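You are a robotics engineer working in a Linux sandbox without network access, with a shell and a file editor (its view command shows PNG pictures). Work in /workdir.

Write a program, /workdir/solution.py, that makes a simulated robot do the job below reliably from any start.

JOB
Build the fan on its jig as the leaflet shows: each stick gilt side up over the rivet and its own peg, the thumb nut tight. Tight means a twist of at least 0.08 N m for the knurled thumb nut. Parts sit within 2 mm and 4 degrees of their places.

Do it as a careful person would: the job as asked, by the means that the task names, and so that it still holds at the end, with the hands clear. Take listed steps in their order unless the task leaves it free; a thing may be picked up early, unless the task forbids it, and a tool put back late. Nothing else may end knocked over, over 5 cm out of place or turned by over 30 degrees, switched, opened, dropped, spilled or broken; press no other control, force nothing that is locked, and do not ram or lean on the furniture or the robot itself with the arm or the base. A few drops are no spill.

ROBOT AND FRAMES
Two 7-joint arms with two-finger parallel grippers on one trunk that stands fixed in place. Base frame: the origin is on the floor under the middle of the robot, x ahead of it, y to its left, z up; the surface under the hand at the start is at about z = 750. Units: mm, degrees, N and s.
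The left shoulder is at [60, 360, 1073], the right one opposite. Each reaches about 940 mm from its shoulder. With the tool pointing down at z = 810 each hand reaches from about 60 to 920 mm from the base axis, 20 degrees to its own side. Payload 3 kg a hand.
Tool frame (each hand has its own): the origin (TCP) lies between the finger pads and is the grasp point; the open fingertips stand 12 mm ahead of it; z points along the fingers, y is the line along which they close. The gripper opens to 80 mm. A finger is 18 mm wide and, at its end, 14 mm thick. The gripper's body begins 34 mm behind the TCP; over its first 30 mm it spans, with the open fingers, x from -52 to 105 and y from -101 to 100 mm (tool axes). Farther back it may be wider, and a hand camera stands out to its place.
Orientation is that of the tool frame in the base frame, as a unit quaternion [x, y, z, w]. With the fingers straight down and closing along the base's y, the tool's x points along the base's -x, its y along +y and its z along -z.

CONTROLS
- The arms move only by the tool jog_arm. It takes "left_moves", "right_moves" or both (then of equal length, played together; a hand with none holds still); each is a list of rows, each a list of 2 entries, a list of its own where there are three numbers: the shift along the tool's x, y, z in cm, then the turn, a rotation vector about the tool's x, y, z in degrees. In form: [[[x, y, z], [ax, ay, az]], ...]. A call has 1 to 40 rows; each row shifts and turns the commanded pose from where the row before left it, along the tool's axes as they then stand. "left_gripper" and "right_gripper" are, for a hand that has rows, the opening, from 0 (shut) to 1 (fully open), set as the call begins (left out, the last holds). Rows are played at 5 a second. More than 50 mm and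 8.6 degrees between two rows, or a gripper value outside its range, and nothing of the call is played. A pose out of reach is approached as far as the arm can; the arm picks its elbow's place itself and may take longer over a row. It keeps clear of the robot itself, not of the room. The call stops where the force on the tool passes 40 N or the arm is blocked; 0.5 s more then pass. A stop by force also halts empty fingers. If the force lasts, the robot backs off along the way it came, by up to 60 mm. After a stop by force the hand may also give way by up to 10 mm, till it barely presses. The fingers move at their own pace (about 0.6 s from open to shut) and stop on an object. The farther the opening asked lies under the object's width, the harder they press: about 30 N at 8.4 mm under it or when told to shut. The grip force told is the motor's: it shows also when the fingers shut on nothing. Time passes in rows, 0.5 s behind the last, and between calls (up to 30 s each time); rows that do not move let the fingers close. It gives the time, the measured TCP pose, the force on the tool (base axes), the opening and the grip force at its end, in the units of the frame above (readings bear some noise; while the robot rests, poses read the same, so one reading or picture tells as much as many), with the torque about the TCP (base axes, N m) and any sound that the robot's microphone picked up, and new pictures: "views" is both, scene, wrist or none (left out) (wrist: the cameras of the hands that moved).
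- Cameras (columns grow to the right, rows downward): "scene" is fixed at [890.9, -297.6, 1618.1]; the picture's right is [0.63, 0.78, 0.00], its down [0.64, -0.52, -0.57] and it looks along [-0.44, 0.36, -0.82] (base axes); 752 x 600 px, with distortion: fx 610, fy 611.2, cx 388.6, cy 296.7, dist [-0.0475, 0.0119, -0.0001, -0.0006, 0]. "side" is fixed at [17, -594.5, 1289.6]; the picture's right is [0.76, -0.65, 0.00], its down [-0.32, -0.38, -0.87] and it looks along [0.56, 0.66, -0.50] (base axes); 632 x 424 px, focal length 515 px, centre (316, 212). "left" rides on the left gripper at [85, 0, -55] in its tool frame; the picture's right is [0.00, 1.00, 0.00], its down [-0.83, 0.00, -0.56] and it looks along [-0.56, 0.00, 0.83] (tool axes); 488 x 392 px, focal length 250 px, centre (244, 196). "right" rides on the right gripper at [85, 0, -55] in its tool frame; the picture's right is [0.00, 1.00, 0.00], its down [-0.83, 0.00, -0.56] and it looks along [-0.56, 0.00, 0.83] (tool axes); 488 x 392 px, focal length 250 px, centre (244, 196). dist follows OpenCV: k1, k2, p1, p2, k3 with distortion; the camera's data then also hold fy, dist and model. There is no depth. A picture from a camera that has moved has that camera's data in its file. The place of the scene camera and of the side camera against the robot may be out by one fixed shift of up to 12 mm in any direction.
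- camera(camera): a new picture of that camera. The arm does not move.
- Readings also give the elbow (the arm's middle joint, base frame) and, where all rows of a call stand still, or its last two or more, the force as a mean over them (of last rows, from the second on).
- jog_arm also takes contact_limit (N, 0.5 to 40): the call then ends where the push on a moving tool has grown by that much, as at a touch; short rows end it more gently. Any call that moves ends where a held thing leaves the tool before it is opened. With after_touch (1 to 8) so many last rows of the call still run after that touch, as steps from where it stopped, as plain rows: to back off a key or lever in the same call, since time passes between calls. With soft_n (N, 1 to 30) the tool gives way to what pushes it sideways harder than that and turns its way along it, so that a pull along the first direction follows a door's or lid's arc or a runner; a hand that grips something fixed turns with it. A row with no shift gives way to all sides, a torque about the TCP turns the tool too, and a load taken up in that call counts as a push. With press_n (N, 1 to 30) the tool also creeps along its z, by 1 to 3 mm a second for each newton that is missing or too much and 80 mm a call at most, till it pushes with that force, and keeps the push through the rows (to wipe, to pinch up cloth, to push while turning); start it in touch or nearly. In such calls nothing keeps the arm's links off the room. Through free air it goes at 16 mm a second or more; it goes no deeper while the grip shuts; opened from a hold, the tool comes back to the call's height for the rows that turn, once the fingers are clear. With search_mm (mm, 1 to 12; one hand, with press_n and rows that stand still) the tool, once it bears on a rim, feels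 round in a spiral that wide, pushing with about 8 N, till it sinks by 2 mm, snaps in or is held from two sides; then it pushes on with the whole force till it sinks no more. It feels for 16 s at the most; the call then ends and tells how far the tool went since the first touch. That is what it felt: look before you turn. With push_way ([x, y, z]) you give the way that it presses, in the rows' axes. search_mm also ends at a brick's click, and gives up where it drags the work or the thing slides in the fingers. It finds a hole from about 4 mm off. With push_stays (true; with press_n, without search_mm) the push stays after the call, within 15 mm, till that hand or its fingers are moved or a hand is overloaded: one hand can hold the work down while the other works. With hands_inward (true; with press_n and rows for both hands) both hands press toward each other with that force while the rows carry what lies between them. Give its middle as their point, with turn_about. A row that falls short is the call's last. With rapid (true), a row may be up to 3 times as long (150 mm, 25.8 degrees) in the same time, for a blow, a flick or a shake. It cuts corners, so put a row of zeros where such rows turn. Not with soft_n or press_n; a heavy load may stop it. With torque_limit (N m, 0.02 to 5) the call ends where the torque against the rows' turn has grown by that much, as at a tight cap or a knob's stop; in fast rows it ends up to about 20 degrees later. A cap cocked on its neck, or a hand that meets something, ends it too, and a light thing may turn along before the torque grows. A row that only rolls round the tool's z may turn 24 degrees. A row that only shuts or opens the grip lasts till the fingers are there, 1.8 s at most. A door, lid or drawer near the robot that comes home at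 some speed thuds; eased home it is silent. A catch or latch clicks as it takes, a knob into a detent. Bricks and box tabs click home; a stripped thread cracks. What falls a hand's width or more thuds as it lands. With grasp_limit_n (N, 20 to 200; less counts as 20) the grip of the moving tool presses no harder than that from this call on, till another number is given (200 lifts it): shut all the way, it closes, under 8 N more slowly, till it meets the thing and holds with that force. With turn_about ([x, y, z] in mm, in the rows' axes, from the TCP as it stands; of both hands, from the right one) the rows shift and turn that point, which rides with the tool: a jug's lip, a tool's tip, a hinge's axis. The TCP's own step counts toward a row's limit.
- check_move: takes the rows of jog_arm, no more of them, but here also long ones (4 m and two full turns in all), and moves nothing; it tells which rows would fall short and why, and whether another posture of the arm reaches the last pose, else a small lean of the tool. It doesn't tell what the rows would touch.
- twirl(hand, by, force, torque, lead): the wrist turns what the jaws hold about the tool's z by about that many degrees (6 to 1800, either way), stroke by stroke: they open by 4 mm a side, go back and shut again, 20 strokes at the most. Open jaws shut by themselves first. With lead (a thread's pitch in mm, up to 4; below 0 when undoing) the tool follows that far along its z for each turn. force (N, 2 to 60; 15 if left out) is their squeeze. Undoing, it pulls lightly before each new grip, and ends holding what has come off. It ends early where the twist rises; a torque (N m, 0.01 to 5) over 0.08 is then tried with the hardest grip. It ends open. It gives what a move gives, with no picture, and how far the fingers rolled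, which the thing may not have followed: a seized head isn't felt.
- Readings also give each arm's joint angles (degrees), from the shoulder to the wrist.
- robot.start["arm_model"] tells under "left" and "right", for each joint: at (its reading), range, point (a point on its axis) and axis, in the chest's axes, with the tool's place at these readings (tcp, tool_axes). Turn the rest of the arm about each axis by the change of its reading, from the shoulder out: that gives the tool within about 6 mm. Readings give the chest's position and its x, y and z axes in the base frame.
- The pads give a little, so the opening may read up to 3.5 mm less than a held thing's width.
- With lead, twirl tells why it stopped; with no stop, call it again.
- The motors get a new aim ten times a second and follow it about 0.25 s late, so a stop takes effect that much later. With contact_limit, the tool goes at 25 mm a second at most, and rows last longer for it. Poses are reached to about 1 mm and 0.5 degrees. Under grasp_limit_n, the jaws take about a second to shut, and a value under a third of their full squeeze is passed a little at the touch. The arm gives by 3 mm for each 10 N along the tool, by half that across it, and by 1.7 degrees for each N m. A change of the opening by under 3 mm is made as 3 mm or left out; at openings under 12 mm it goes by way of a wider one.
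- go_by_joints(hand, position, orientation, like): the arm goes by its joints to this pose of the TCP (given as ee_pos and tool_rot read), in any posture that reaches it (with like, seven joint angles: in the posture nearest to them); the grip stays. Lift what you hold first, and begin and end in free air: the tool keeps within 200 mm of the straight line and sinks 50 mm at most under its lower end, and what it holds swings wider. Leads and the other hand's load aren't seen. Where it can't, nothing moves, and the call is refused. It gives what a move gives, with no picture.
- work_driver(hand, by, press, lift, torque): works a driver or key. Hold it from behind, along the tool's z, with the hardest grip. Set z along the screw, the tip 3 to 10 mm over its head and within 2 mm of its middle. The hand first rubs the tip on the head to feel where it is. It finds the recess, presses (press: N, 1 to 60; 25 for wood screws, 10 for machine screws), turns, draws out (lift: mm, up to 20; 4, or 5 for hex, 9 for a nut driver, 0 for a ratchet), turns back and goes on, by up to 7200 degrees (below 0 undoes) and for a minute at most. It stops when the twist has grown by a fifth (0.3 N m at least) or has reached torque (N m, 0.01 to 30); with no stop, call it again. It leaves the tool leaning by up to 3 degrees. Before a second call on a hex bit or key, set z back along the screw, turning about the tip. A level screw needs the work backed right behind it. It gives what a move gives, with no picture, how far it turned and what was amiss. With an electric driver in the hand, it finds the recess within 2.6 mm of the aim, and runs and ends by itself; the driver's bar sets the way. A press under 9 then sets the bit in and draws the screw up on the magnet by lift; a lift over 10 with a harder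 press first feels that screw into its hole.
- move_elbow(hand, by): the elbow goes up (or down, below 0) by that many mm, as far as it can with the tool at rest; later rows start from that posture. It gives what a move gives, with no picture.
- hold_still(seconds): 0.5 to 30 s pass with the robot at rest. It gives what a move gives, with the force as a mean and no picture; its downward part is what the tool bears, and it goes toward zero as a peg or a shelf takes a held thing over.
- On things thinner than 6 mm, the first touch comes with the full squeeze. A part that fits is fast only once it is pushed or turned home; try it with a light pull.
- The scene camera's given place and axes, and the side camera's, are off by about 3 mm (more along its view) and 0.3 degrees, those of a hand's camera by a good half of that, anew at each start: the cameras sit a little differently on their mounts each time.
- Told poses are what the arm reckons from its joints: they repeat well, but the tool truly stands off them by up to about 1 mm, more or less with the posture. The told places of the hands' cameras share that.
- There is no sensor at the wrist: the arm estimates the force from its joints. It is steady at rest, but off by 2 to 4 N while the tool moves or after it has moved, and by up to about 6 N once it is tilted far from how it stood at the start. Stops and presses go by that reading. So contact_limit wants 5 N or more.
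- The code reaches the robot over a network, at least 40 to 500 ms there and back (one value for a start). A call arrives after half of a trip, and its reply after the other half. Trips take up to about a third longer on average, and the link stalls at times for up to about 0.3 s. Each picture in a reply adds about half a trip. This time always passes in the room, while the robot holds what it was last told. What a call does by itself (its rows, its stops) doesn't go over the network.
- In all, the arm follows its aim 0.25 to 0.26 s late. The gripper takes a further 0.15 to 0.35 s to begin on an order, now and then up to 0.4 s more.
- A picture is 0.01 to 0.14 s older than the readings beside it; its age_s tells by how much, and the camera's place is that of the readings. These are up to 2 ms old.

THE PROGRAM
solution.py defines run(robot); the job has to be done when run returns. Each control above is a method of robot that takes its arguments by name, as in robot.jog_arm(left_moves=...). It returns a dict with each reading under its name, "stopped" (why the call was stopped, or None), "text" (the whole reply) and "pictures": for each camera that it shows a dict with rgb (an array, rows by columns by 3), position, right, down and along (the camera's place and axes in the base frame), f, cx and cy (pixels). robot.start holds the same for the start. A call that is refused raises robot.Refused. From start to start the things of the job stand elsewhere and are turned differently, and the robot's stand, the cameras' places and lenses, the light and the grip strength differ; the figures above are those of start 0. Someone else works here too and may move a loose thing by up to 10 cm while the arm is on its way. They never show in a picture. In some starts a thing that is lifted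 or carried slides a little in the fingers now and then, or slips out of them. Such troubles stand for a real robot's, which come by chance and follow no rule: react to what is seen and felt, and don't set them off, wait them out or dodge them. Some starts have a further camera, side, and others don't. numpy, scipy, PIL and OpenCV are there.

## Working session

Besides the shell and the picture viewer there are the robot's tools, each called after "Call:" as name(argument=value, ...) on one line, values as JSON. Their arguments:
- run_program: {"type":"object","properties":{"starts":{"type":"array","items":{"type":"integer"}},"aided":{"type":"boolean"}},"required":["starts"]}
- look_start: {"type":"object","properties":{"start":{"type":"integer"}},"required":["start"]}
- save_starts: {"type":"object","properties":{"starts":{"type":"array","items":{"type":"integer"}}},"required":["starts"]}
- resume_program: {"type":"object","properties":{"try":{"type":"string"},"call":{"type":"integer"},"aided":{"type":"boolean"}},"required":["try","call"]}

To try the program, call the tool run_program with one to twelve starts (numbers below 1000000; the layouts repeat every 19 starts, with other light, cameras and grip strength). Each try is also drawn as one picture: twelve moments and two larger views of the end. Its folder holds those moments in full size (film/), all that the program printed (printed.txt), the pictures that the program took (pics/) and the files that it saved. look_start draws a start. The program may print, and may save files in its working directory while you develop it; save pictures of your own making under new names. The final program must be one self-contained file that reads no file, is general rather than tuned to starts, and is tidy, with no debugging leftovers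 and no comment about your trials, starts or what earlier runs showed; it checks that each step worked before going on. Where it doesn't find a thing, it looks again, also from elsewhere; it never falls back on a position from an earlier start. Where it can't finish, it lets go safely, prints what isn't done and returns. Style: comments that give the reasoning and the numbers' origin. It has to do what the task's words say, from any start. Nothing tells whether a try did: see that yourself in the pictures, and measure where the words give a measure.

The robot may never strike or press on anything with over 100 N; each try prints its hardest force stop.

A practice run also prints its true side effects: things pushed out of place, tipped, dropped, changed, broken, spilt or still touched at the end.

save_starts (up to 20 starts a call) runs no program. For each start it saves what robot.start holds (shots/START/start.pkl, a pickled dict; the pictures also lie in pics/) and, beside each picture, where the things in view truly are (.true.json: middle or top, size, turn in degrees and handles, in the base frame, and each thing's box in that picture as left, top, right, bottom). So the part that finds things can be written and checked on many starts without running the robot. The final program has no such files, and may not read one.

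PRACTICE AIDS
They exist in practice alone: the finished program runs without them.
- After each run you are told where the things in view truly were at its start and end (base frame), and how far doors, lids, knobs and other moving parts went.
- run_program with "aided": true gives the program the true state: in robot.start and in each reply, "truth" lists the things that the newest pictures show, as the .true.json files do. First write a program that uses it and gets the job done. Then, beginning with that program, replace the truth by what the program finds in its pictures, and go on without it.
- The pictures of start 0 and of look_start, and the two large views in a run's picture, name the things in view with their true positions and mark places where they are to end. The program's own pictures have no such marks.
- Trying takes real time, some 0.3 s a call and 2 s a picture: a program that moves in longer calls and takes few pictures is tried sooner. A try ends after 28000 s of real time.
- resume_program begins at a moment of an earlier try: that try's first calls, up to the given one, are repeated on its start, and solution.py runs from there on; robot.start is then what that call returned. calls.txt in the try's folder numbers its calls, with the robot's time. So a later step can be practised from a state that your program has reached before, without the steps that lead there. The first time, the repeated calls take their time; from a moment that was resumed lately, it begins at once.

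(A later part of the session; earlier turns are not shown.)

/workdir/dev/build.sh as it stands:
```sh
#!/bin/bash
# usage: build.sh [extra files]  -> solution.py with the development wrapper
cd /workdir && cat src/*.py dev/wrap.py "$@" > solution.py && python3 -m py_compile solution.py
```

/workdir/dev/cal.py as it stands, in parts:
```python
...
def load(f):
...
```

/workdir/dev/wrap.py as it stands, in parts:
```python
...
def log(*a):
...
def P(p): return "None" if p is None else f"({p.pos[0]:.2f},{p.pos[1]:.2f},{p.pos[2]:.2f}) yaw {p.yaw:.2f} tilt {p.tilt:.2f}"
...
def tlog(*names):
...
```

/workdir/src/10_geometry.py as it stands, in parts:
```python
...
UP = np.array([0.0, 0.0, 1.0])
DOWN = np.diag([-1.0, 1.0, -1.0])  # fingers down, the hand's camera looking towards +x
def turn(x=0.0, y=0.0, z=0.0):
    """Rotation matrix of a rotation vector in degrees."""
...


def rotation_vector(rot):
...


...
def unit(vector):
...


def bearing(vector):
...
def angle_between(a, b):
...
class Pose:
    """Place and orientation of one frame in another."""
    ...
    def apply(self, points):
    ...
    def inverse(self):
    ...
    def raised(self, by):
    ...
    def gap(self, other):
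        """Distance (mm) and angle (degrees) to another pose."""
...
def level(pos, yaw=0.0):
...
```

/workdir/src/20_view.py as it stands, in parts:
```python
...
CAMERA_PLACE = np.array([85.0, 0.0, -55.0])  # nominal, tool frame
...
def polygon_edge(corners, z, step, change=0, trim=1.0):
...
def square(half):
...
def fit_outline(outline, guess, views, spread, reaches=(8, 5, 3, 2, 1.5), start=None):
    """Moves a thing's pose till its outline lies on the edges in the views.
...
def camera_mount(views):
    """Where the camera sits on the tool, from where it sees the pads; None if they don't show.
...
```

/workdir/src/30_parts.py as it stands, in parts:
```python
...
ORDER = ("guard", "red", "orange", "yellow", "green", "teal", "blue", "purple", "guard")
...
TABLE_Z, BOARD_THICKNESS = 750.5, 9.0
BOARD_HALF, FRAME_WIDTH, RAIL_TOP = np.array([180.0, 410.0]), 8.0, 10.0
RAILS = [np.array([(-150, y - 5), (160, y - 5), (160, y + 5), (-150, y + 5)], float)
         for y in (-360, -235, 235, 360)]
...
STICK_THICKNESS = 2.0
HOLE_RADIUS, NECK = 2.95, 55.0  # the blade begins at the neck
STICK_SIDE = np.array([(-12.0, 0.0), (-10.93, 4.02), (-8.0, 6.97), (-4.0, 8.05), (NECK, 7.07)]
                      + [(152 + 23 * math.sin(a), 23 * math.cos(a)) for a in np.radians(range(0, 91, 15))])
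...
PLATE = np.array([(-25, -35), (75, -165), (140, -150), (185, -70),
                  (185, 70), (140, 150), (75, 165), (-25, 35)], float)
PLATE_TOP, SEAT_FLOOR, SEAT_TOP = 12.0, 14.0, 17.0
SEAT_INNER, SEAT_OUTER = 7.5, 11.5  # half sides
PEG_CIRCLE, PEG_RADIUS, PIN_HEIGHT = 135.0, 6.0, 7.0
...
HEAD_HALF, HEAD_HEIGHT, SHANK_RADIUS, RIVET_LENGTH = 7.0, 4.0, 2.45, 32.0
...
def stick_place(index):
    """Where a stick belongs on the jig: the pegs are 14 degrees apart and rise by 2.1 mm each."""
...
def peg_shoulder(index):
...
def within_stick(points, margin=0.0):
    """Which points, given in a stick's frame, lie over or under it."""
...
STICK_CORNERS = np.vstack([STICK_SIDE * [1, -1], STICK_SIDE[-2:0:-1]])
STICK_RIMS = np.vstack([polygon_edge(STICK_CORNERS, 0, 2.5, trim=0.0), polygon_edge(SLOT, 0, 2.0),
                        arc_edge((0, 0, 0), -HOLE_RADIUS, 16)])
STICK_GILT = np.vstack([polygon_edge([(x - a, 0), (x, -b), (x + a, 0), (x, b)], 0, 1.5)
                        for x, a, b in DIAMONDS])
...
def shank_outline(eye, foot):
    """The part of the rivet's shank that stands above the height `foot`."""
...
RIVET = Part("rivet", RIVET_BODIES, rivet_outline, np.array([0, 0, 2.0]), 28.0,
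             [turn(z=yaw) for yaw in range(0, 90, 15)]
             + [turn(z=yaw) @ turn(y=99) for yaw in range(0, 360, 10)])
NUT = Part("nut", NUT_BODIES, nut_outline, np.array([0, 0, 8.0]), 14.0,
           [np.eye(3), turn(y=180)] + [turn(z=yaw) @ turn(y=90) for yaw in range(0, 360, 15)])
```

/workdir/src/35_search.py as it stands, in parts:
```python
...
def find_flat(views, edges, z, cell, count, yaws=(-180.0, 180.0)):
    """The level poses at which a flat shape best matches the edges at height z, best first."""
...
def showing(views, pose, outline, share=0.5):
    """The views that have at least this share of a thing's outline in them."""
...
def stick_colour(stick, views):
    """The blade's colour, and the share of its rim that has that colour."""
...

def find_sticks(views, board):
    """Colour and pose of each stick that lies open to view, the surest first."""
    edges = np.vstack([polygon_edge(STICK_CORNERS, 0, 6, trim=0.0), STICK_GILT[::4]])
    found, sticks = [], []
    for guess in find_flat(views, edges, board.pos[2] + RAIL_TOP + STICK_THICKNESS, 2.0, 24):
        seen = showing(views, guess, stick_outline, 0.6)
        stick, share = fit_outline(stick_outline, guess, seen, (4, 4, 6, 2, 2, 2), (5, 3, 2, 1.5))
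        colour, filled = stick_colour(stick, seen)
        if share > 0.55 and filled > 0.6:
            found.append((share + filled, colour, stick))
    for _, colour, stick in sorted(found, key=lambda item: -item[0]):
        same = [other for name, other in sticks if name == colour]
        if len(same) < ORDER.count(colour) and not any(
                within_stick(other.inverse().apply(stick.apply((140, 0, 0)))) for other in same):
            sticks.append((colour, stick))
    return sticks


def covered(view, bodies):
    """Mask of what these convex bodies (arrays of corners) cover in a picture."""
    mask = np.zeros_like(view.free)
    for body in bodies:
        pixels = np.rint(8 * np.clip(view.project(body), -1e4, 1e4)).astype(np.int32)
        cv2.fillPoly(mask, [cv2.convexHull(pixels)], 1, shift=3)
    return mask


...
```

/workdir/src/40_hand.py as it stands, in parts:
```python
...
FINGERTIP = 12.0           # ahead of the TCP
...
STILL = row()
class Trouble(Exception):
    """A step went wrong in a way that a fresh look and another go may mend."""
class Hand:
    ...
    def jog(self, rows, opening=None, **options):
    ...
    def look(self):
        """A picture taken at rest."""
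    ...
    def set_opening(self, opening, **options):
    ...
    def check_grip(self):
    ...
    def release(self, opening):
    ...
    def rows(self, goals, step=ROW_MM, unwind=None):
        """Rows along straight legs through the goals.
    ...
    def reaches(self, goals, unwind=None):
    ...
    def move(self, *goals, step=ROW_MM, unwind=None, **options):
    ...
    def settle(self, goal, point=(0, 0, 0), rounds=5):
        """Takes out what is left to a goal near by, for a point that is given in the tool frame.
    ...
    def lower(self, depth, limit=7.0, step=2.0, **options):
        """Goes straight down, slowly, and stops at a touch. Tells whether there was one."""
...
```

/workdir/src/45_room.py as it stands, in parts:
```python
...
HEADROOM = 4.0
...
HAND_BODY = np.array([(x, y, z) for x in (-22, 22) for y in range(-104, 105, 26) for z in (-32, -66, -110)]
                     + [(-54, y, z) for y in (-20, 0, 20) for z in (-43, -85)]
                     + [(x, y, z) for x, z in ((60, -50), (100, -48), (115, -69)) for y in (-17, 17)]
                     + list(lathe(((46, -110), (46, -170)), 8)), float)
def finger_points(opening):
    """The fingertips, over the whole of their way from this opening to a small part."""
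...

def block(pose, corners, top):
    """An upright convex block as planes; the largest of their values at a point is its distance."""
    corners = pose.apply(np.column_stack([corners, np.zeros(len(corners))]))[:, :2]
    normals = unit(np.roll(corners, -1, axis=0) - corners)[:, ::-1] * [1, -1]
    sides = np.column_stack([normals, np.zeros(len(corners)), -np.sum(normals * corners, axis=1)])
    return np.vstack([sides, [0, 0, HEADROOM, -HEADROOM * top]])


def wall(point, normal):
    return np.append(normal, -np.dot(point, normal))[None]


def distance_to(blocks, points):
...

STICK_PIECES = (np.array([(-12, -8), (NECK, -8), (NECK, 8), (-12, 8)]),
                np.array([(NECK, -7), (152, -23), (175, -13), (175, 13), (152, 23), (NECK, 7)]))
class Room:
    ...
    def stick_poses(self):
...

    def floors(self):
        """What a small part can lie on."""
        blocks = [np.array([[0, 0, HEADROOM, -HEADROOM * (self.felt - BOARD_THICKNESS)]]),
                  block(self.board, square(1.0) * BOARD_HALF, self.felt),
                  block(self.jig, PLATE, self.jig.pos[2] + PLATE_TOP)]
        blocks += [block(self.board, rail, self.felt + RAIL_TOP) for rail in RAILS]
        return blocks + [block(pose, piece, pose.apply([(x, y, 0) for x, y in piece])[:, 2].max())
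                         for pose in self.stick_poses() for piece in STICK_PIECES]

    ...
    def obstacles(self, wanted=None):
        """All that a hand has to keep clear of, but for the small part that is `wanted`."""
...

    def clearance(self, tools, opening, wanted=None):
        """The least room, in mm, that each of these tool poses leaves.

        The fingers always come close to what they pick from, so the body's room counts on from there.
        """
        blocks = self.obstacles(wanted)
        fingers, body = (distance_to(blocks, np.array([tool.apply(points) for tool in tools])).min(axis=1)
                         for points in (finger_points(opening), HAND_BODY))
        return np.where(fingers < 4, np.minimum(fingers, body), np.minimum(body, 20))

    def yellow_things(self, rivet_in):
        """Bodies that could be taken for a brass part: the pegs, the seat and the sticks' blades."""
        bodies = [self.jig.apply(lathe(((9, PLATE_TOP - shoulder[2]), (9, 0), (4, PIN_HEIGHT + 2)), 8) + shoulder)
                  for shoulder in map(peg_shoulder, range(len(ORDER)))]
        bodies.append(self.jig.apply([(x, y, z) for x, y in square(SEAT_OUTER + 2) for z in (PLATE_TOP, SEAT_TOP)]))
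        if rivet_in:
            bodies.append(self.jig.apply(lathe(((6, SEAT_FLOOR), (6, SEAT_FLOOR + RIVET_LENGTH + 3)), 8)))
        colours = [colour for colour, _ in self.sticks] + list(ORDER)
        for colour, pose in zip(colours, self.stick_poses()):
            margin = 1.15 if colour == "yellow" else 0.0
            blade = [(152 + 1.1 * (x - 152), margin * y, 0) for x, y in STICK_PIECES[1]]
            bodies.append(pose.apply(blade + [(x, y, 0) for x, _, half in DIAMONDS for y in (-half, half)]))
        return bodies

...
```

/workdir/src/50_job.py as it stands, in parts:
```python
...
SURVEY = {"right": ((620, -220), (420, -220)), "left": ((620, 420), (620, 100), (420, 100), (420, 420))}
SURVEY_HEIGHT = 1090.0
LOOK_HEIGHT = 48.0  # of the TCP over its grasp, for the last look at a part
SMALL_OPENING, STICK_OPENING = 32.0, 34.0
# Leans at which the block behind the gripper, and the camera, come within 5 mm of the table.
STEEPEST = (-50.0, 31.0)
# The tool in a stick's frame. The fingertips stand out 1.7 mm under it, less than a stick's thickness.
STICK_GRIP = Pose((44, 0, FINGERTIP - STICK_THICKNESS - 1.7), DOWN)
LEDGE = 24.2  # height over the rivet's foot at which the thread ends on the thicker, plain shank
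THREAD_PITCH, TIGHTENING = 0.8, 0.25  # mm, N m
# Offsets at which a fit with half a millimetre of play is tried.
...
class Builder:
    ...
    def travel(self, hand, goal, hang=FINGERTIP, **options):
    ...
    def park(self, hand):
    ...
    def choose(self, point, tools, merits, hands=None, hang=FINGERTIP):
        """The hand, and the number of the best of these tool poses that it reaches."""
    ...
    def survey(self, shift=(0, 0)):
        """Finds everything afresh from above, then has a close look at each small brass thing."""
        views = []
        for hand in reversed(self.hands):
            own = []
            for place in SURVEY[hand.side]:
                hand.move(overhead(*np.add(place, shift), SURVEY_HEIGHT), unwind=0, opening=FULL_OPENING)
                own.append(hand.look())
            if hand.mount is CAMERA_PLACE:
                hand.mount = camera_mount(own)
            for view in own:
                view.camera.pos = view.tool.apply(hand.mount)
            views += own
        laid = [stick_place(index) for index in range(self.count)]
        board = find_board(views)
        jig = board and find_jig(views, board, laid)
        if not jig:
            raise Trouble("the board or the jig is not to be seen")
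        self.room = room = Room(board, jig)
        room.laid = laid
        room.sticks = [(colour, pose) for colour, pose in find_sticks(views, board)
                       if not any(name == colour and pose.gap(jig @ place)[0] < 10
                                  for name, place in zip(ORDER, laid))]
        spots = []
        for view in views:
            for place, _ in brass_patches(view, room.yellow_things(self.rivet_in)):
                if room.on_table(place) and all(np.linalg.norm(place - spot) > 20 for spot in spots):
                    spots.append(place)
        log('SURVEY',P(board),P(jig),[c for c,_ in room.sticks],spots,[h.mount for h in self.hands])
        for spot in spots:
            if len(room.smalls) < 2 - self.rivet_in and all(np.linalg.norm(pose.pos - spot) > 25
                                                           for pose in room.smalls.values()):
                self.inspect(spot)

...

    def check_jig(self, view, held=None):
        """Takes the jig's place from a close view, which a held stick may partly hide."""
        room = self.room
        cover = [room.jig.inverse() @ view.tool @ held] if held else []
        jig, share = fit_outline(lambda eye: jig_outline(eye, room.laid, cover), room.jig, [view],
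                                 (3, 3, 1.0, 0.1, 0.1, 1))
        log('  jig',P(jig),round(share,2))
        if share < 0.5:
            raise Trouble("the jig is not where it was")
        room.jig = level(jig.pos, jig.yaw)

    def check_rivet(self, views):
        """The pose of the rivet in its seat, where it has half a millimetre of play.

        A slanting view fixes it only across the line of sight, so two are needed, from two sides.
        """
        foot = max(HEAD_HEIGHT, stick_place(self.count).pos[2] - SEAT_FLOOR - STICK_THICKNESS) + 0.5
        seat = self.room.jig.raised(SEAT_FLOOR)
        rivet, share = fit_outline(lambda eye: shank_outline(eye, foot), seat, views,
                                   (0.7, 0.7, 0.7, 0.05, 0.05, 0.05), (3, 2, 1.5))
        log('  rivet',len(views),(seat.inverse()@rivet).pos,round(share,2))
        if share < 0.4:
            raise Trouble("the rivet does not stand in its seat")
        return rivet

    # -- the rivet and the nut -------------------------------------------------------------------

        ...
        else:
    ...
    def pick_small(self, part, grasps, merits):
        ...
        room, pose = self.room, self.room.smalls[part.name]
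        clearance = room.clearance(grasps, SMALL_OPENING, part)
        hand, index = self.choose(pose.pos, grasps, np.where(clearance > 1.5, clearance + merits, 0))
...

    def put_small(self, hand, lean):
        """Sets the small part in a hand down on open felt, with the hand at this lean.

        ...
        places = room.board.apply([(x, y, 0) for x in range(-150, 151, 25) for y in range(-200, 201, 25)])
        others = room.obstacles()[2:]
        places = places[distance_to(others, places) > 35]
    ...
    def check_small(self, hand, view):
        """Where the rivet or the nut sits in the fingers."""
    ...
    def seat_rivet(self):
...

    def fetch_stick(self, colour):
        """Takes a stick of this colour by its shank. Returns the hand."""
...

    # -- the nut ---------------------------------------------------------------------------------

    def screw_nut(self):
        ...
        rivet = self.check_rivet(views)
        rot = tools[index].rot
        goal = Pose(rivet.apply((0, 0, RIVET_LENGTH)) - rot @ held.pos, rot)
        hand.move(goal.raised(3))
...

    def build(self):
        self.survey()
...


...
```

```bash
cd /workdir; python3 - <<'E'
# ---------- room: tilted tops, heights ----------
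p='src/45_room.py'; s=open(p).read()
a=s.index('def block(pose'); b=s.index('def wall(')
s=s[:a]+'''def block(pose, corners, top):
    """A convex block that stands on the table, as planes; its top is `top` over the pose's own level.

    The largest of the planes' values at a point is the point's distance.
    """
    lid = HEADROOM * wall(pose.apply(top * UP), -pose.rot[:, 2] if pose.tilt > 90 else pose.rot[:, 2])
    corners = pose.apply(np.column_stack([corners, np.zeros(len(corners))]))[:, :2]
    normals = unit(np.roll(corners, -1, axis=0) - corners)[:, ::-1] * [1, -1]
    return np.vstack([np.column_stack([normals, np.zeros(len(corners)), -np.sum(normals * corners, axis=1)]), lid])


'''.replace("-pose.rot[:, 2] if pose.tilt > 90 else ","")+s[b:]
s=s.replace('''STICK_PIECES = (''','''def height_of(blocks, points, margin=0.0):
    """The top of the highest block at each of these places."""
    points = np.asarray(points)[..., :2]
    return np.max([np.where(np.all(points @ planes[:-1, :2].T + planes[:-1, 3] < margin, axis=-1),
                            -(points @ planes[-1, :2] + planes[-1, 3]) / planes[-1, 2], 0)
                   for planes in blocks], axis=0)


STICK_PIECES = (''')
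a=s.index('    def floors(self):'); b=s.index('    def clearance(self')
s=s[:a]+'''    def floors(self, wanted=None):
        """What a thing can lie on; `wanted` is a pose of a thing that is to be left out."""
        blocks = [HEADROOM * wall((self.felt - BOARD_THICKNESS) * UP, UP),
                  block(self.board, square(1.0) * BOARD_HALF, 0), block(self.jig, PLATE, PLATE_TOP)]
        blocks += [block(self.board, rail, RAIL_TOP) for rail in RAILS]
        return blocks + [block(pose, piece, 0) for pose in self.stick_poses() if pose is not wanted
                         for piece in STICK_PIECES]

    def ground(self, point):
        return float(height_of(self.floors(), point))

    def solids(self, wanted=None):
        """The floors and all that stands on them."""
        blocks = self.floors(wanted) + [block(self.jig, square(SEAT_OUTER), SEAT_FLOOR + RIVET_LENGTH)]
        for shoulder in map(peg_shoulder, range(len(ORDER))):
            blocks.append(block(self.jig, square(PEG_RADIUS) + shoulder[:2], shoulder[2] + PIN_HEIGHT))
        for part in (RIVET, NUT):
            if self.smalls.get(part.name, wanted) is not wanted:
                corners = self.smalls[part.name].apply(np.vstack(part.bodies))
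                size = np.ptp(corners, axis=0)
                blocks.append(block(Pose(corners.min(axis=0) + size / 2), square(0.5) * size[:2], size[2] / 2))
        return blocks

    def walls(self):
        """The leaflet leans back behind the board, and furniture may stand close to its ends."""
        leaflet = wall(self.board.apply((BOARD_HALF[0] + 20, 0, -BOARD_THICKNESS)),
                       self.board.rot @ turn(y=27) @ (-1, 0, 0))
        return [leaflet] + [wall(self.board.apply((0, side * (BOARD_HALF[1] + 25), 0)),
                                 self.board.rot @ (0, -side, 0)) for side in (1, -1)]

'''+s[b:]
s=s.replace("blocks = self.obstacles(wanted)","blocks = self.solids(wanted) + self.walls()")
s=s.replace('''    def yellow_things(''','''    def rack_places(self):
        """Poses at which a stick would lie across the rails, and the room that each leaves round it."""
        places = [self.board @ level((x, side * 215, RAIL_TOP + STICK_THICKNESS), side * 90)
                  for side in (1, -1) for x in range(-130, 136, 5)]
        rim = np.array([place.apply(STICK_RIMS[::5, :3]) - 6 * UP for place in places])
        return places, distance_to(self.solids()[3 + len(RAILS):], rim).min(axis=1)

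    def yellow_things(''')
open(p,'w').write(s)

# ---------- search: dropped sticks ----------
p='src/35_search.py'; s=open(p).read()
a=s.index('def find_sticks('); b=s.index('def covered(')
s=s[:a]+'''def find_sticks(views, board, laid):
    """Colour and pose of each loose stick that lies open to view; `laid` are those on the jig.

    They are sought on the rails first. One that is missing there may have fallen and lie at any height
    and aslant; then only its blade is sought, which keeps its shape in the picture better.
    """
    whole = np.vstack([polygon_edge(STICK_CORNERS, 0, 6, trim=0.0), STICK_GILT[::4]])
    searches = [(whole, RAIL_TOP + STICK_THICKNESS, 2)]
    searches += [(whole[whole[:, 0] > NECK], height, 8) for height in (3, 13, 23, 33, 43)]
    sticks = list(zip(ORDER, laid))

    def missing(colour, stick):
        same = [other for name, other in sticks if name == colour]
        return len(same) < ORDER.count(colour) and not any(
            within_stick(other.inverse().apply(stick.apply((140, 0, 0)))) for other in same)

    found = []
    for edges, height, slant in searches:
        for guess in find_flat(views, edges, board.pos[2] + height, 2.0, 24):
            seen = showing(views, guess, stick_outline, 0.6)
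            if slant == 2 or missing(stick_colour(guess, seen)[0], guess):
                stick, share = fit_outline(stick_outline, guess, seen, (4, 4, 3 * slant, 2 + slant / 2, slant, 2))
                colour, filled = stick_colour(stick, seen)
                if share > 0.55 and filled > 0.6:
                    found.append((share + filled, colour, stick))
        if height in (searches[0][1], searches[-1][1]):
            for _, colour, stick in sorted(found, key=lambda item: -item[0]):
                if missing(colour, stick):
                    sticks.append((colour, stick))
            if len(sticks) == len(ORDER):
                break
    return sticks[len(laid):]


'''+s[b:]
open(p,'w').write(s)

# ---------- job ----------
p='src/50_job.py'; s=open(p).read()
s=s.replace('''            if hand.mount is CAMERA_PLACE:
                hand.mount = camera_mount(own)
''','''            if hand.mount is CAMERA_PLACE:
                mount = camera_mount(own)
                if mount is None:
                    raise Trouble(f"the {hand.side} camera does not show its fingers")
                hand.mount = mount
''')
a=s.index('        room.sticks = [(colour, pose) for colour, pose in find_sticks'); b=s.index('        spots = []')
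s=s[:a]+'        room.sticks = find_sticks(views, board, [jig @ place for place in laid])\n'+s[b:]
s=s.replace("[c for c,_ in room.sticks],spots","[(c,round(q.pos[2]),round(q.tilt)) for c,q in room.sticks],spots")
a=s.index('    def check_rivet(self, views):'); b=s.index('    # -- the rivet and the nut')
s=s[:a]+'''    def check_rivet(self, view):
        """The pose of the rivet in its seat, where it has half a millimetre of play."""
        foot = max(HEAD_HEIGHT, stick_place(self.count).pos[2] - SEAT_FLOOR - STICK_THICKNESS) + 0.5
        seat = self.room.jig.raised(SEAT_FLOOR)
        rivet, share = fit_outline(lambda eye: shank_outline(eye, foot), seat, [view],
                                   (0.4, 0.4, 0.05, 0.05, 0.05, 0.05), (3, 2, 1.5))
        log('  rivet',(seat.inverse()@rivet).pos,round(share,2))
        if share < 0.4:
            raise Trouble("the rivet does not stand in its seat")
        return rivet

'''+s[b:]
s=s.replace("clearance = room.clearance(grasps, SMALL_OPENING, part)","clearance = room.clearance(grasps, SMALL_OPENING, pose)")
s=s.replace("others = room.obstacles()[2:]","others = room.solids()[2:] + room.walls()")
a=s.index('    def fetch_stick(self'); b=s.index('    # -- the nut ---')
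s=s[:a]+'''    def stick_grasps(self, stick, pose):
        """Ways to take a stick that is seen at `pose`: tool pose, opening, depth of the grip and merit.

        The fingertips go a little under the stick, or as deep as what lies there lets them.
        """
        # Pictures tell the roll about the stick's length only to some degrees.
        yaw, pitch, roll = Rotation.from_matrix(pose.rot).as_euler("ZYX", degrees=True)
        rot = turn(z=yaw) @ turn(y=pitch * (abs(pitch) > 1.2)) @ turn(x=roll * (abs(roll) > 7)) @ DOWN
        solids, grasps = self.room.solids(stick), []
        for x, slack in itertools.product((STICK_GRIP, 48, 38, 28, 18, 70, 90, 110, 130), (20, 8)):
            opening = 2 * np.interp(x, *STICK_SIDE.T) + slack
            tool = Pose(pose.apply((x, 0, 0)) + (GRIP_DEPTH - FINGERTIP) * rot[:, 2], rot)
            tips = tool.apply(finger_points(opening))
            lift = max(0.0, np.max(height_of(solids, tips, 1.5) - tips[:, 2]))
            tool = tool.raised(lift)
            body = distance_to(solids + self.room.walls(), tool.apply(HAND_BODY)).min()
            merit = 20 - 2 * lift - abs(x - STICK_GRIP) / 20 - 2 * (x not in range(38, 49)) + slack / 20
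            grasps.append((tool, opening, GRIP_DEPTH - lift, merit if body > 0 else 0))
        return grasps

    def lies_in_place(self, view):
        """Whether the next stick lies on the rivet and its peg.

        Hung up on either, one end is at least 3 mm too high, which is several pixels.
        """
        self.check_jig(view, self.room.jig @ stick_place(self.count))
        place = self.room.jig @ stick_place(self.count)
        seen, share = fit_outline(stick_outline, place, [view], (0.5, 0.5, 0.1, 0.1, 0.05, 0.4), (3, 2, 1.5))
        off = place.inverse() @ seen
        log('LAID',self.count,P(off),off.apply((135,0,0))-(135,0,0),round(share,2)); tlog(ORDER[self.count])
        return share > 0.7 and np.linalg.norm(off.pos) < 1.8

    def fetch_stick(self, colour):
        """Takes a stick of this colour. Returns the hand, or None if the stick lies in its place already."""
        room = self.room
        place = room.jig @ stick_place(self.count)
        choice = [entry for entry in room.sticks if entry[0] == colour]
        if not choice:
            raise Trouble(f"no {colour} stick is to be seen")
        entry = min(choice, key=lambda entry: entry[1].gap(place)[1])
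        stick = entry[1]
        tools, _, _, merits = zip(*self.stick_grasps(stick, stick))
        hand, index = self.choose(stick.pos, tools, np.array(merits))
        self.travel(hand, tools[index].raised(LOOK_HEIGHT), opening=STICK_OPENING)
        view = hand.look()
        if max(stick.gap(place)) < 8 and self.lies_in_place(view):
            room.sticks.remove(entry)
            return None
        seen, share = fit_outline(stick_outline, stick, [view], (4, 4, 1.5, 2, 0.5, 2))
        log('STICK',colour,hand.side,P(seen),round(share,2)); tlog(colour)
        if share < 0.65 or stick_colour(seen, [view])[0] != colour:
            raise Trouble(f"the {colour} stick is not where it was")
        grasp, opening, depth, _ = max(self.stick_grasps(stick, seen), key=lambda grasp: grasp[3])
        log('  grasp',(seen.inverse()@grasp).pos,opening,depth)
        hand.move(grasp.raised(10), opening=opening)
        if depth < GRIP_DEPTH - 0.5:
            # With so little to hold on to, the fingertips have to slide on what is underneath.
            hand.settle(grasp.raised(10), rounds=1)
            hand.lower(13)
            hand.set_opening(0, press_n=4)
        else:
            hand.lower(hand.pose.pos[2] - grasp.pos[2], step=3)
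            if hand.pose.pos[2] > grasp.pos[2] + 2.5:
                raise Trouble(f"the fingers met something beside the {colour} stick")
            hand.set_opening(0)
        room.sticks.remove(entry)
        hand.load = colour, hand.pose.inverse() @ seen
        hand.move(hand.pose.raised(10), step=5)
        hand.check_grip()
        return hand

    def put_stick(self, hand):
        """Lays the stick in a hand on a free stretch of the rails."""
        colour, held = hand.load
        places, room_left = self.room.rack_places()
        tools = [place @ held.inverse() for place in places]
        ways = np.array([tool.gap(hand.pose)[0] for tool in tools])
        _, index = self.choose(None, tools, np.minimum(room_left, 15) + 5 - ways / 100, [hand])
        log('PUTBACK',colour,P(places[index]),room_left[index])
        self.travel(hand, tools[index].raised(10))
        hand.lower(10)
        hand.release(hand.opening + 14)
        self.room.sticks.append((colour, places[index]))

    def check_stick(self, hand, view):
        """Where a stick sits in the fingers. It turns between the pads easily, so that is tried too."""
        hand.check_grip()
        colour, held = hand.load
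        pivot, fits = Pose((0, 0, held.pos[2])), []
        for pitch, slide in itertools.product((0, 4, -4, 9, -9, 15), (0, 5, -5)):
            guess = view.tool @ pivot @ Pose((slide, 0, 0), turn(y=pitch)) @ pivot.inverse() @ held
            fits.append(fit_outline(stick_outline, guess, [view], (2, 2, 2, 2, 2, 2)))
            if fits[-1][1] > 0.85:
                break
        pose, share = max(fits, key=lambda fit: fit[1])
        log('  held',(view.tool.inverse()@pose).pos,rotation_vector(DOWN@view.tool.rot.T@pose.rot),round(share,2),len(fits))
        if share < 0.65:
            raise Trouble(f"the {colour} stick has slid in the fingers")
        hand.load = colour, view.tool.inverse() @ pose
        return hand.load[1]

    def thread_stick(self, hand):
        """Brings the stick in a hand down over the rivet, past the ledge where the thread ends.

        The hole has 0.7 mm of play on the thread but only 0.25 on the shank, which is less than the
        arm keeps to. So the stick is tilted and leant against the thread: the upper edge of the hole
        then touches, and that holds the lower edge just clear of the ledge. The rivet rocks a little.
        """
        room, index, held = self.room, self.count, hand.load[1]
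        ledge = room.jig @ level((0, 0, SEAT_FLOOR + LEDGE), stick_place(index).yaw)

        def at(height, pitch=0.0, roll=0.0, lean=0.0, ahead=0.0):
            middle = Pose((ahead - lean, -np.sign(roll) * lean, height + 1), turn(y=-pitch) @ turn(x=roll))
            return ledge @ middle @ Pose(UP) @ held.inverse()

        def past_ledge(pitch, roll):
            steps = np.linspace(0, 1, 6)[1:]
            return ([at(3.5, k * pitch, k * roll, k * LEAN_ON) for k in steps]
                    + [at(3.5 - 4.9 * k, pitch, roll, LEAN_ON) for k in steps]
                    + [at(-2.2 + 0.8 * k, 4 + k * (pitch - 4), k * roll, k * LEAN_ON) for k in 1 - steps])

        for attempt in range(4):
            self.travel(hand, at(RIVET_LENGTH - LEDGE + 8, ahead=14))
            view = hand.look()
            held = self.check_stick(hand, view)
            if angle_between(held.rot[:, 2], -UP) > 12 or not 35 < held.pos[0] < 53:
                raise Trouble("the stick sits badly in the fingers")
            self.check_jig(view, view.tool @ held)
            foot = self.check_rivet(view).pos
            ledge = level(foot + LEDGE * UP, bearing(room.jig.apply(peg_shoulder(index)) - foot))
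            hand.move(at(10))
            hand.settle(at(10), held.pos, rounds=2)
            hand.move(at(3.5), step=2)
            tilts = TILTS[attempt % 2:] + TILTS[:1]
            tilt = next((tilt for tilt in tilts if hand.reaches(past_ledge(*tilt))), None)
            if tilt is None:
                hand.move(at(12), step=3)
                raise Trouble(f"the {hand.side} hand cannot tilt the stick there")
            hand.move(*past_ledge(*tilt))
            view = hand.look()
            before=held
            held = self.check_stick(hand, view)
            height = (ledge.inverse() @ view.tool @ held).pos[2] - STICK_THICKNESS
            log('TRIAL',index,attempt,view.n,tilt,(ledge.inverse() @ view.tool @ held).pos-(0,0,2),'slip',rotation_vector(before.rot.T@held.rot))
            if height > -1.5 and height < 2:
                # Too near the ledge to tell: a stick that is caught does not follow the hand further.
                hand.move(hand.pose.raised(-1.5))
                view = hand.look()
                held = self.check_stick(hand, view)
                height = (ledge.inverse() @ view.tool @ held).pos[2] - STICK_THICKNESS
                log('TRIAL+',height)
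            if height < -1.2:
                break
            hand.move(at(max(height, 0) + 1), at(12), step=3)
        else:
            raise Trouble("the stick does not go over the rivet")

        # The fingertips must stay over the stick before; for the last ones that takes a slight slope.
        seat = stick_place(index).pos[2] - STICK_THICKNESS - SEAT_FLOOR - LEDGE
        above = seat + 0.3 + max(0.0, -held.inverse().apply(finger_points(14))[:, 2].min() - STICK_THICKNESS)
        slope = math.degrees(max(0.0, above + 2.2) / 35)
        hand.settle(at(height, 4), held.pos, rounds=1)
        hand.jog(hand.rows([at(height, slope), at(min(above, -2.2), slope)], 3) + [STILL], contact_limit=6)

    def lay_stick(self):
        hand = self.fetch_stick(ORDER[self.count])
        if hand:
            self.thread_stick(hand)
            hand.release(26)
            if not self.lies_in_place(hand.look()):
                raise Trouble("the stick does not lie in its place")
        self.room.laid.append(stick_place(self.count))
        self.count += 1

'''+s[b:]
s=s.replace('''        cover = [room.jig.inverse() @ view.tool @ held] if held else []''','''        cover = [room.jig.inverse() @ stick] if stick else []''').replace("def check_jig(self, view, held=None):","def check_jig(self, view, stick=None):").replace("which a held stick may partly hide","which a further stick may partly hide")
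a=s.index("# The tool in a stick's frame."); b=s.index("THREAD_PITCH, TIGHTENING")
s=s[:a]+'''# A stick is held by its shank, this far from the hole, with the fingertips this far under its face.
STICK_GRIP, GRIP_DEPTH = 44, 3.7
LEDGE = 24.2  # height over the rivet's foot at which the thread ends on the thicker, plain shank
# Pitch and roll that take a stick past that ledge: at 13 degrees the 2 mm wall of its hole overhangs by
# the ledge's width, and at 19 the hole gets too narrow. LEAN_ON is the play and the arm's scatter.
TILTS, LEAN_ON = [(15, 15), (15, -15), (11, 11), (11, -11), (15, 0)], 1.6
'''+s[b:]
a=s.index("        views = []\n        for ahead in (80, 50):"); b=s.index("        rot = tools[index].rot\n        goal = Pose(rivet")
s=s[:a]+'''        self.travel(hand, tools[index] @ Pose((-50, 0, 0)), NUT.grip_height)
        view = hand.look()
        held = self.check_small(hand, view)
        self.check_jig(view)
        rivet = self.check_rivet(view)
'''+s[b:]
a=s.index("    def build(self):")
s=s[:a]+'''    def clear_hands(self):
        """Puts down what the hands still hold and takes them out of the way."""
        for hand in sorted(self.hands, key=lambda hand: hand.pose.pos[2]):
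            hand.jog([STILL])
            if hand.load and hand.opening > 2.0:
                if hand.load[0] in ORDER:
                    self.put_stick(hand)
                else:
                    self.put_small(hand, 0)
            hand.load = None
            if self.room:
                self.park(hand)

    def steps(self):
        """Does the steps that are left, and yields after each."""
        if not self.rivet_in:
            self.seat_rivet()
            yield
        while self.count < len(ORDER):
            self.lay_stick()
            yield
        self.screw_nut()

    def build(self):
        failures = 0
        while not self.nut_tight and failures < len(SHIFTS):
            try:
                if self.room:
                    self.clear_hands()
                self.survey(SHIFTS[failures])
                for _ in self.steps():
                    failures = 0
            except (Trouble, self.robot.Refused) as trouble:
                print(f"Looking again: {trouble}")
                log('TROUBLE',trouble)
                failures += 1
        self.clear_hands()


def run(robot):
    Builder(robot).build()
'''
s=s.replace('''SURVEY_HEIGHT = 1090.0
''','''SURVEY_HEIGHT = 1090.0
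# Each new go at a step that failed looks from somewhere else.
SHIFTS = ((0, 0), (0, -30), (-40, 0), (30, -60), (-30, -60), (40, 0), (0, -90), (-60, -30))
''')
open(p,'w').write(s)
E
dev/build.sh
```

```text
(no output)
```

Call:
run_program(starts=[41,42], aided=true)

```text
start 41: the program ran to its end; ended at 547 s after 268 calls; force stops 0; side effects: none; picture: runs/030_start41/film.png
truly, at the start (base frame, mm): fan jig middle [493.0, 50.0, 780.0], turned -90.0 degrees; fan rivet middle [350.0, 96.0, 775.0], turned -46.0 degrees; fan guard stick middle [373.0, 347.0, 770.0], turned 90.0 degrees; red fan stick middle [538.0, -246.0, 770.0], turned -90.0 degrees; orange fan stick middle [503.0, 347.0, 770.0], turned 90.0 degrees; yellow fan stick middle [343.0, -246.0, 770.0], turned -90.0 degrees; green fan stick middle [603.0, -246.0, 770.0], turned -90.0 degrees; teal fan stick middle [438.0, 347.0, 770.0], turned 90.0 degrees; blue fan stick middle [408.0, -246.0, 770.0], turned -90.0 degrees; purple fan stick middle [568.0, 347.0, 770.0], turned 90.0 degrees; fan guard stick middle [473.0, -246.0, 770.0], turned -90.0 degrees; knurled thumb nut middle [321.0, 207.0, 766.0], turned 154.0 degrees; fan leaflet middle [782.0, 14.0, 883.0], turned -93.0 degrees; fan kit board middle [468.0, 50.0, 759.0], turned -90.0 degrees
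truly, at the end (base frame, mm): fan jig middle [493.0, 50.0, 780.0], turned -90.0 degrees; fan rivet middle [413.0, 51.0, 789.0], turned 0.0 degrees; fan guard stick middle [459.0, 118.0, 779.0], turned 56.0 degrees; red fan stick middle [474.0, 105.0, 781.0], turned 42.0 degrees; orange fan stick middle [485.0, 89.0, 783.0], turned 28.0 degrees; yellow fan stick middle [493.0, 70.0, 785.0], turned 14.0 degrees; green fan stick middle [603.0, -246.0, 770.0], turned -90.0 degrees; teal fan stick middle [438.0, 347.0, 770.0], turned 90.0 degrees; blue fan stick middle [408.0, -246.0, 770.0], turned -90.0 degrees; purple fan stick middle [568.0, 347.0, 770.0], turned 90.0 degrees; fan guard stick middle [473.0, -246.0, 770.0], turned -90.0 degrees; knurled thumb nut middle [321.0, 207.0, 766.0], turned 154.0 degrees
Looking again: no hand can get there
Looking again: no hand can get there
Looking again: no hand can get there
Looking again: no hand can get there
Looking again: no hand can get there
Looking again: no hand can get there
Looking again: no hand can get there
Looking again: no hand can get there

start 42: the program ran to its end; ended at 534 s after 270 calls; force stops 0; side effects: none; picture: runs/030_start42/film.png
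truly, at the start (base frame, mm): fan jig middle [493.0, 100.0, 780.0], turned -90.0 degrees; fan rivet middle [294.0, 210.0, 775.0], turned 16.0 degrees; fan guard stick middle [373.0, 397.0, 770.0], turned 90.0 degrees; red fan stick middle [538.0, -196.0, 770.0], turned -90.0 degrees; orange fan stick middle [503.0, 397.0, 770.0], turned 90.0 degrees; yellow fan stick middle [343.0, -196.0, 770.0], turned -90.0 degrees; green fan stick middle [603.0, -196.0, 770.0], turned -90.0 degrees; teal fan stick middle [438.0, 397.0, 770.0], turned 90.0 degrees; blue fan stick middle [408.0, -196.0, 770.0], turned -90.0 degrees; purple fan stick middle [568.0, 397.0, 770.0], turned 90.0 degrees; fan guard stick middle [473.0, -196.0, 770.0], turned -90.0 degrees; knurled thumb nut middle [308.0, 252.0, 766.0], turned 75.0 degrees; fan leaflet middle [792.0, 51.0, 883.0], turned -94.0 degrees; fan kit board middle [468.0, 100.0, 759.0], turned -90.0 degrees
truly, at the end (base frame, mm): fan jig middle [493.0, 100.0, 780.0], turned -90.0 degrees; fan rivet middle [413.0, 100.0, 789.0], turned 0.0 degrees; fan guard stick middle [458.0, 168.0, 779.0], turned 56.0 degrees; red fan stick middle [473.0, 155.0, 781.0], turned 42.0 degrees; orange fan stick middle [485.0, 138.0, 783.0], turned 28.0 degrees; yellow fan stick middle [491.0, 120.0, 785.0], turned 14.0 degrees; green fan stick middle [603.0, -196.0, 770.0], turned -90.0 degrees; teal fan stick middle [438.0, 397.0, 770.0], turned 90.0 degrees; blue fan stick middle [408.0, -196.0, 770.0], turned -90.0 degrees; purple fan stick middle [568.0, 397.0, 770.0], turned 90.0 degrees; fan guard stick middle [473.0, -196.0, 770.0], turned -90.0 degrees; knurled thumb nut middle [308.0, 252.0, 766.0], turned 75.0 degrees;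 label roll middle [270.0, 870.0, 925.0], turned 90.0 degrees
Looking again: no hand can get there
Looking again: no hand can get there
Looking again: no hand can get there
Looking again: no hand can get there
Looking again: no hand can get there
Looking again: no hand can get there
Looking again: no hand can get there
Looking again: no hand can get there
```

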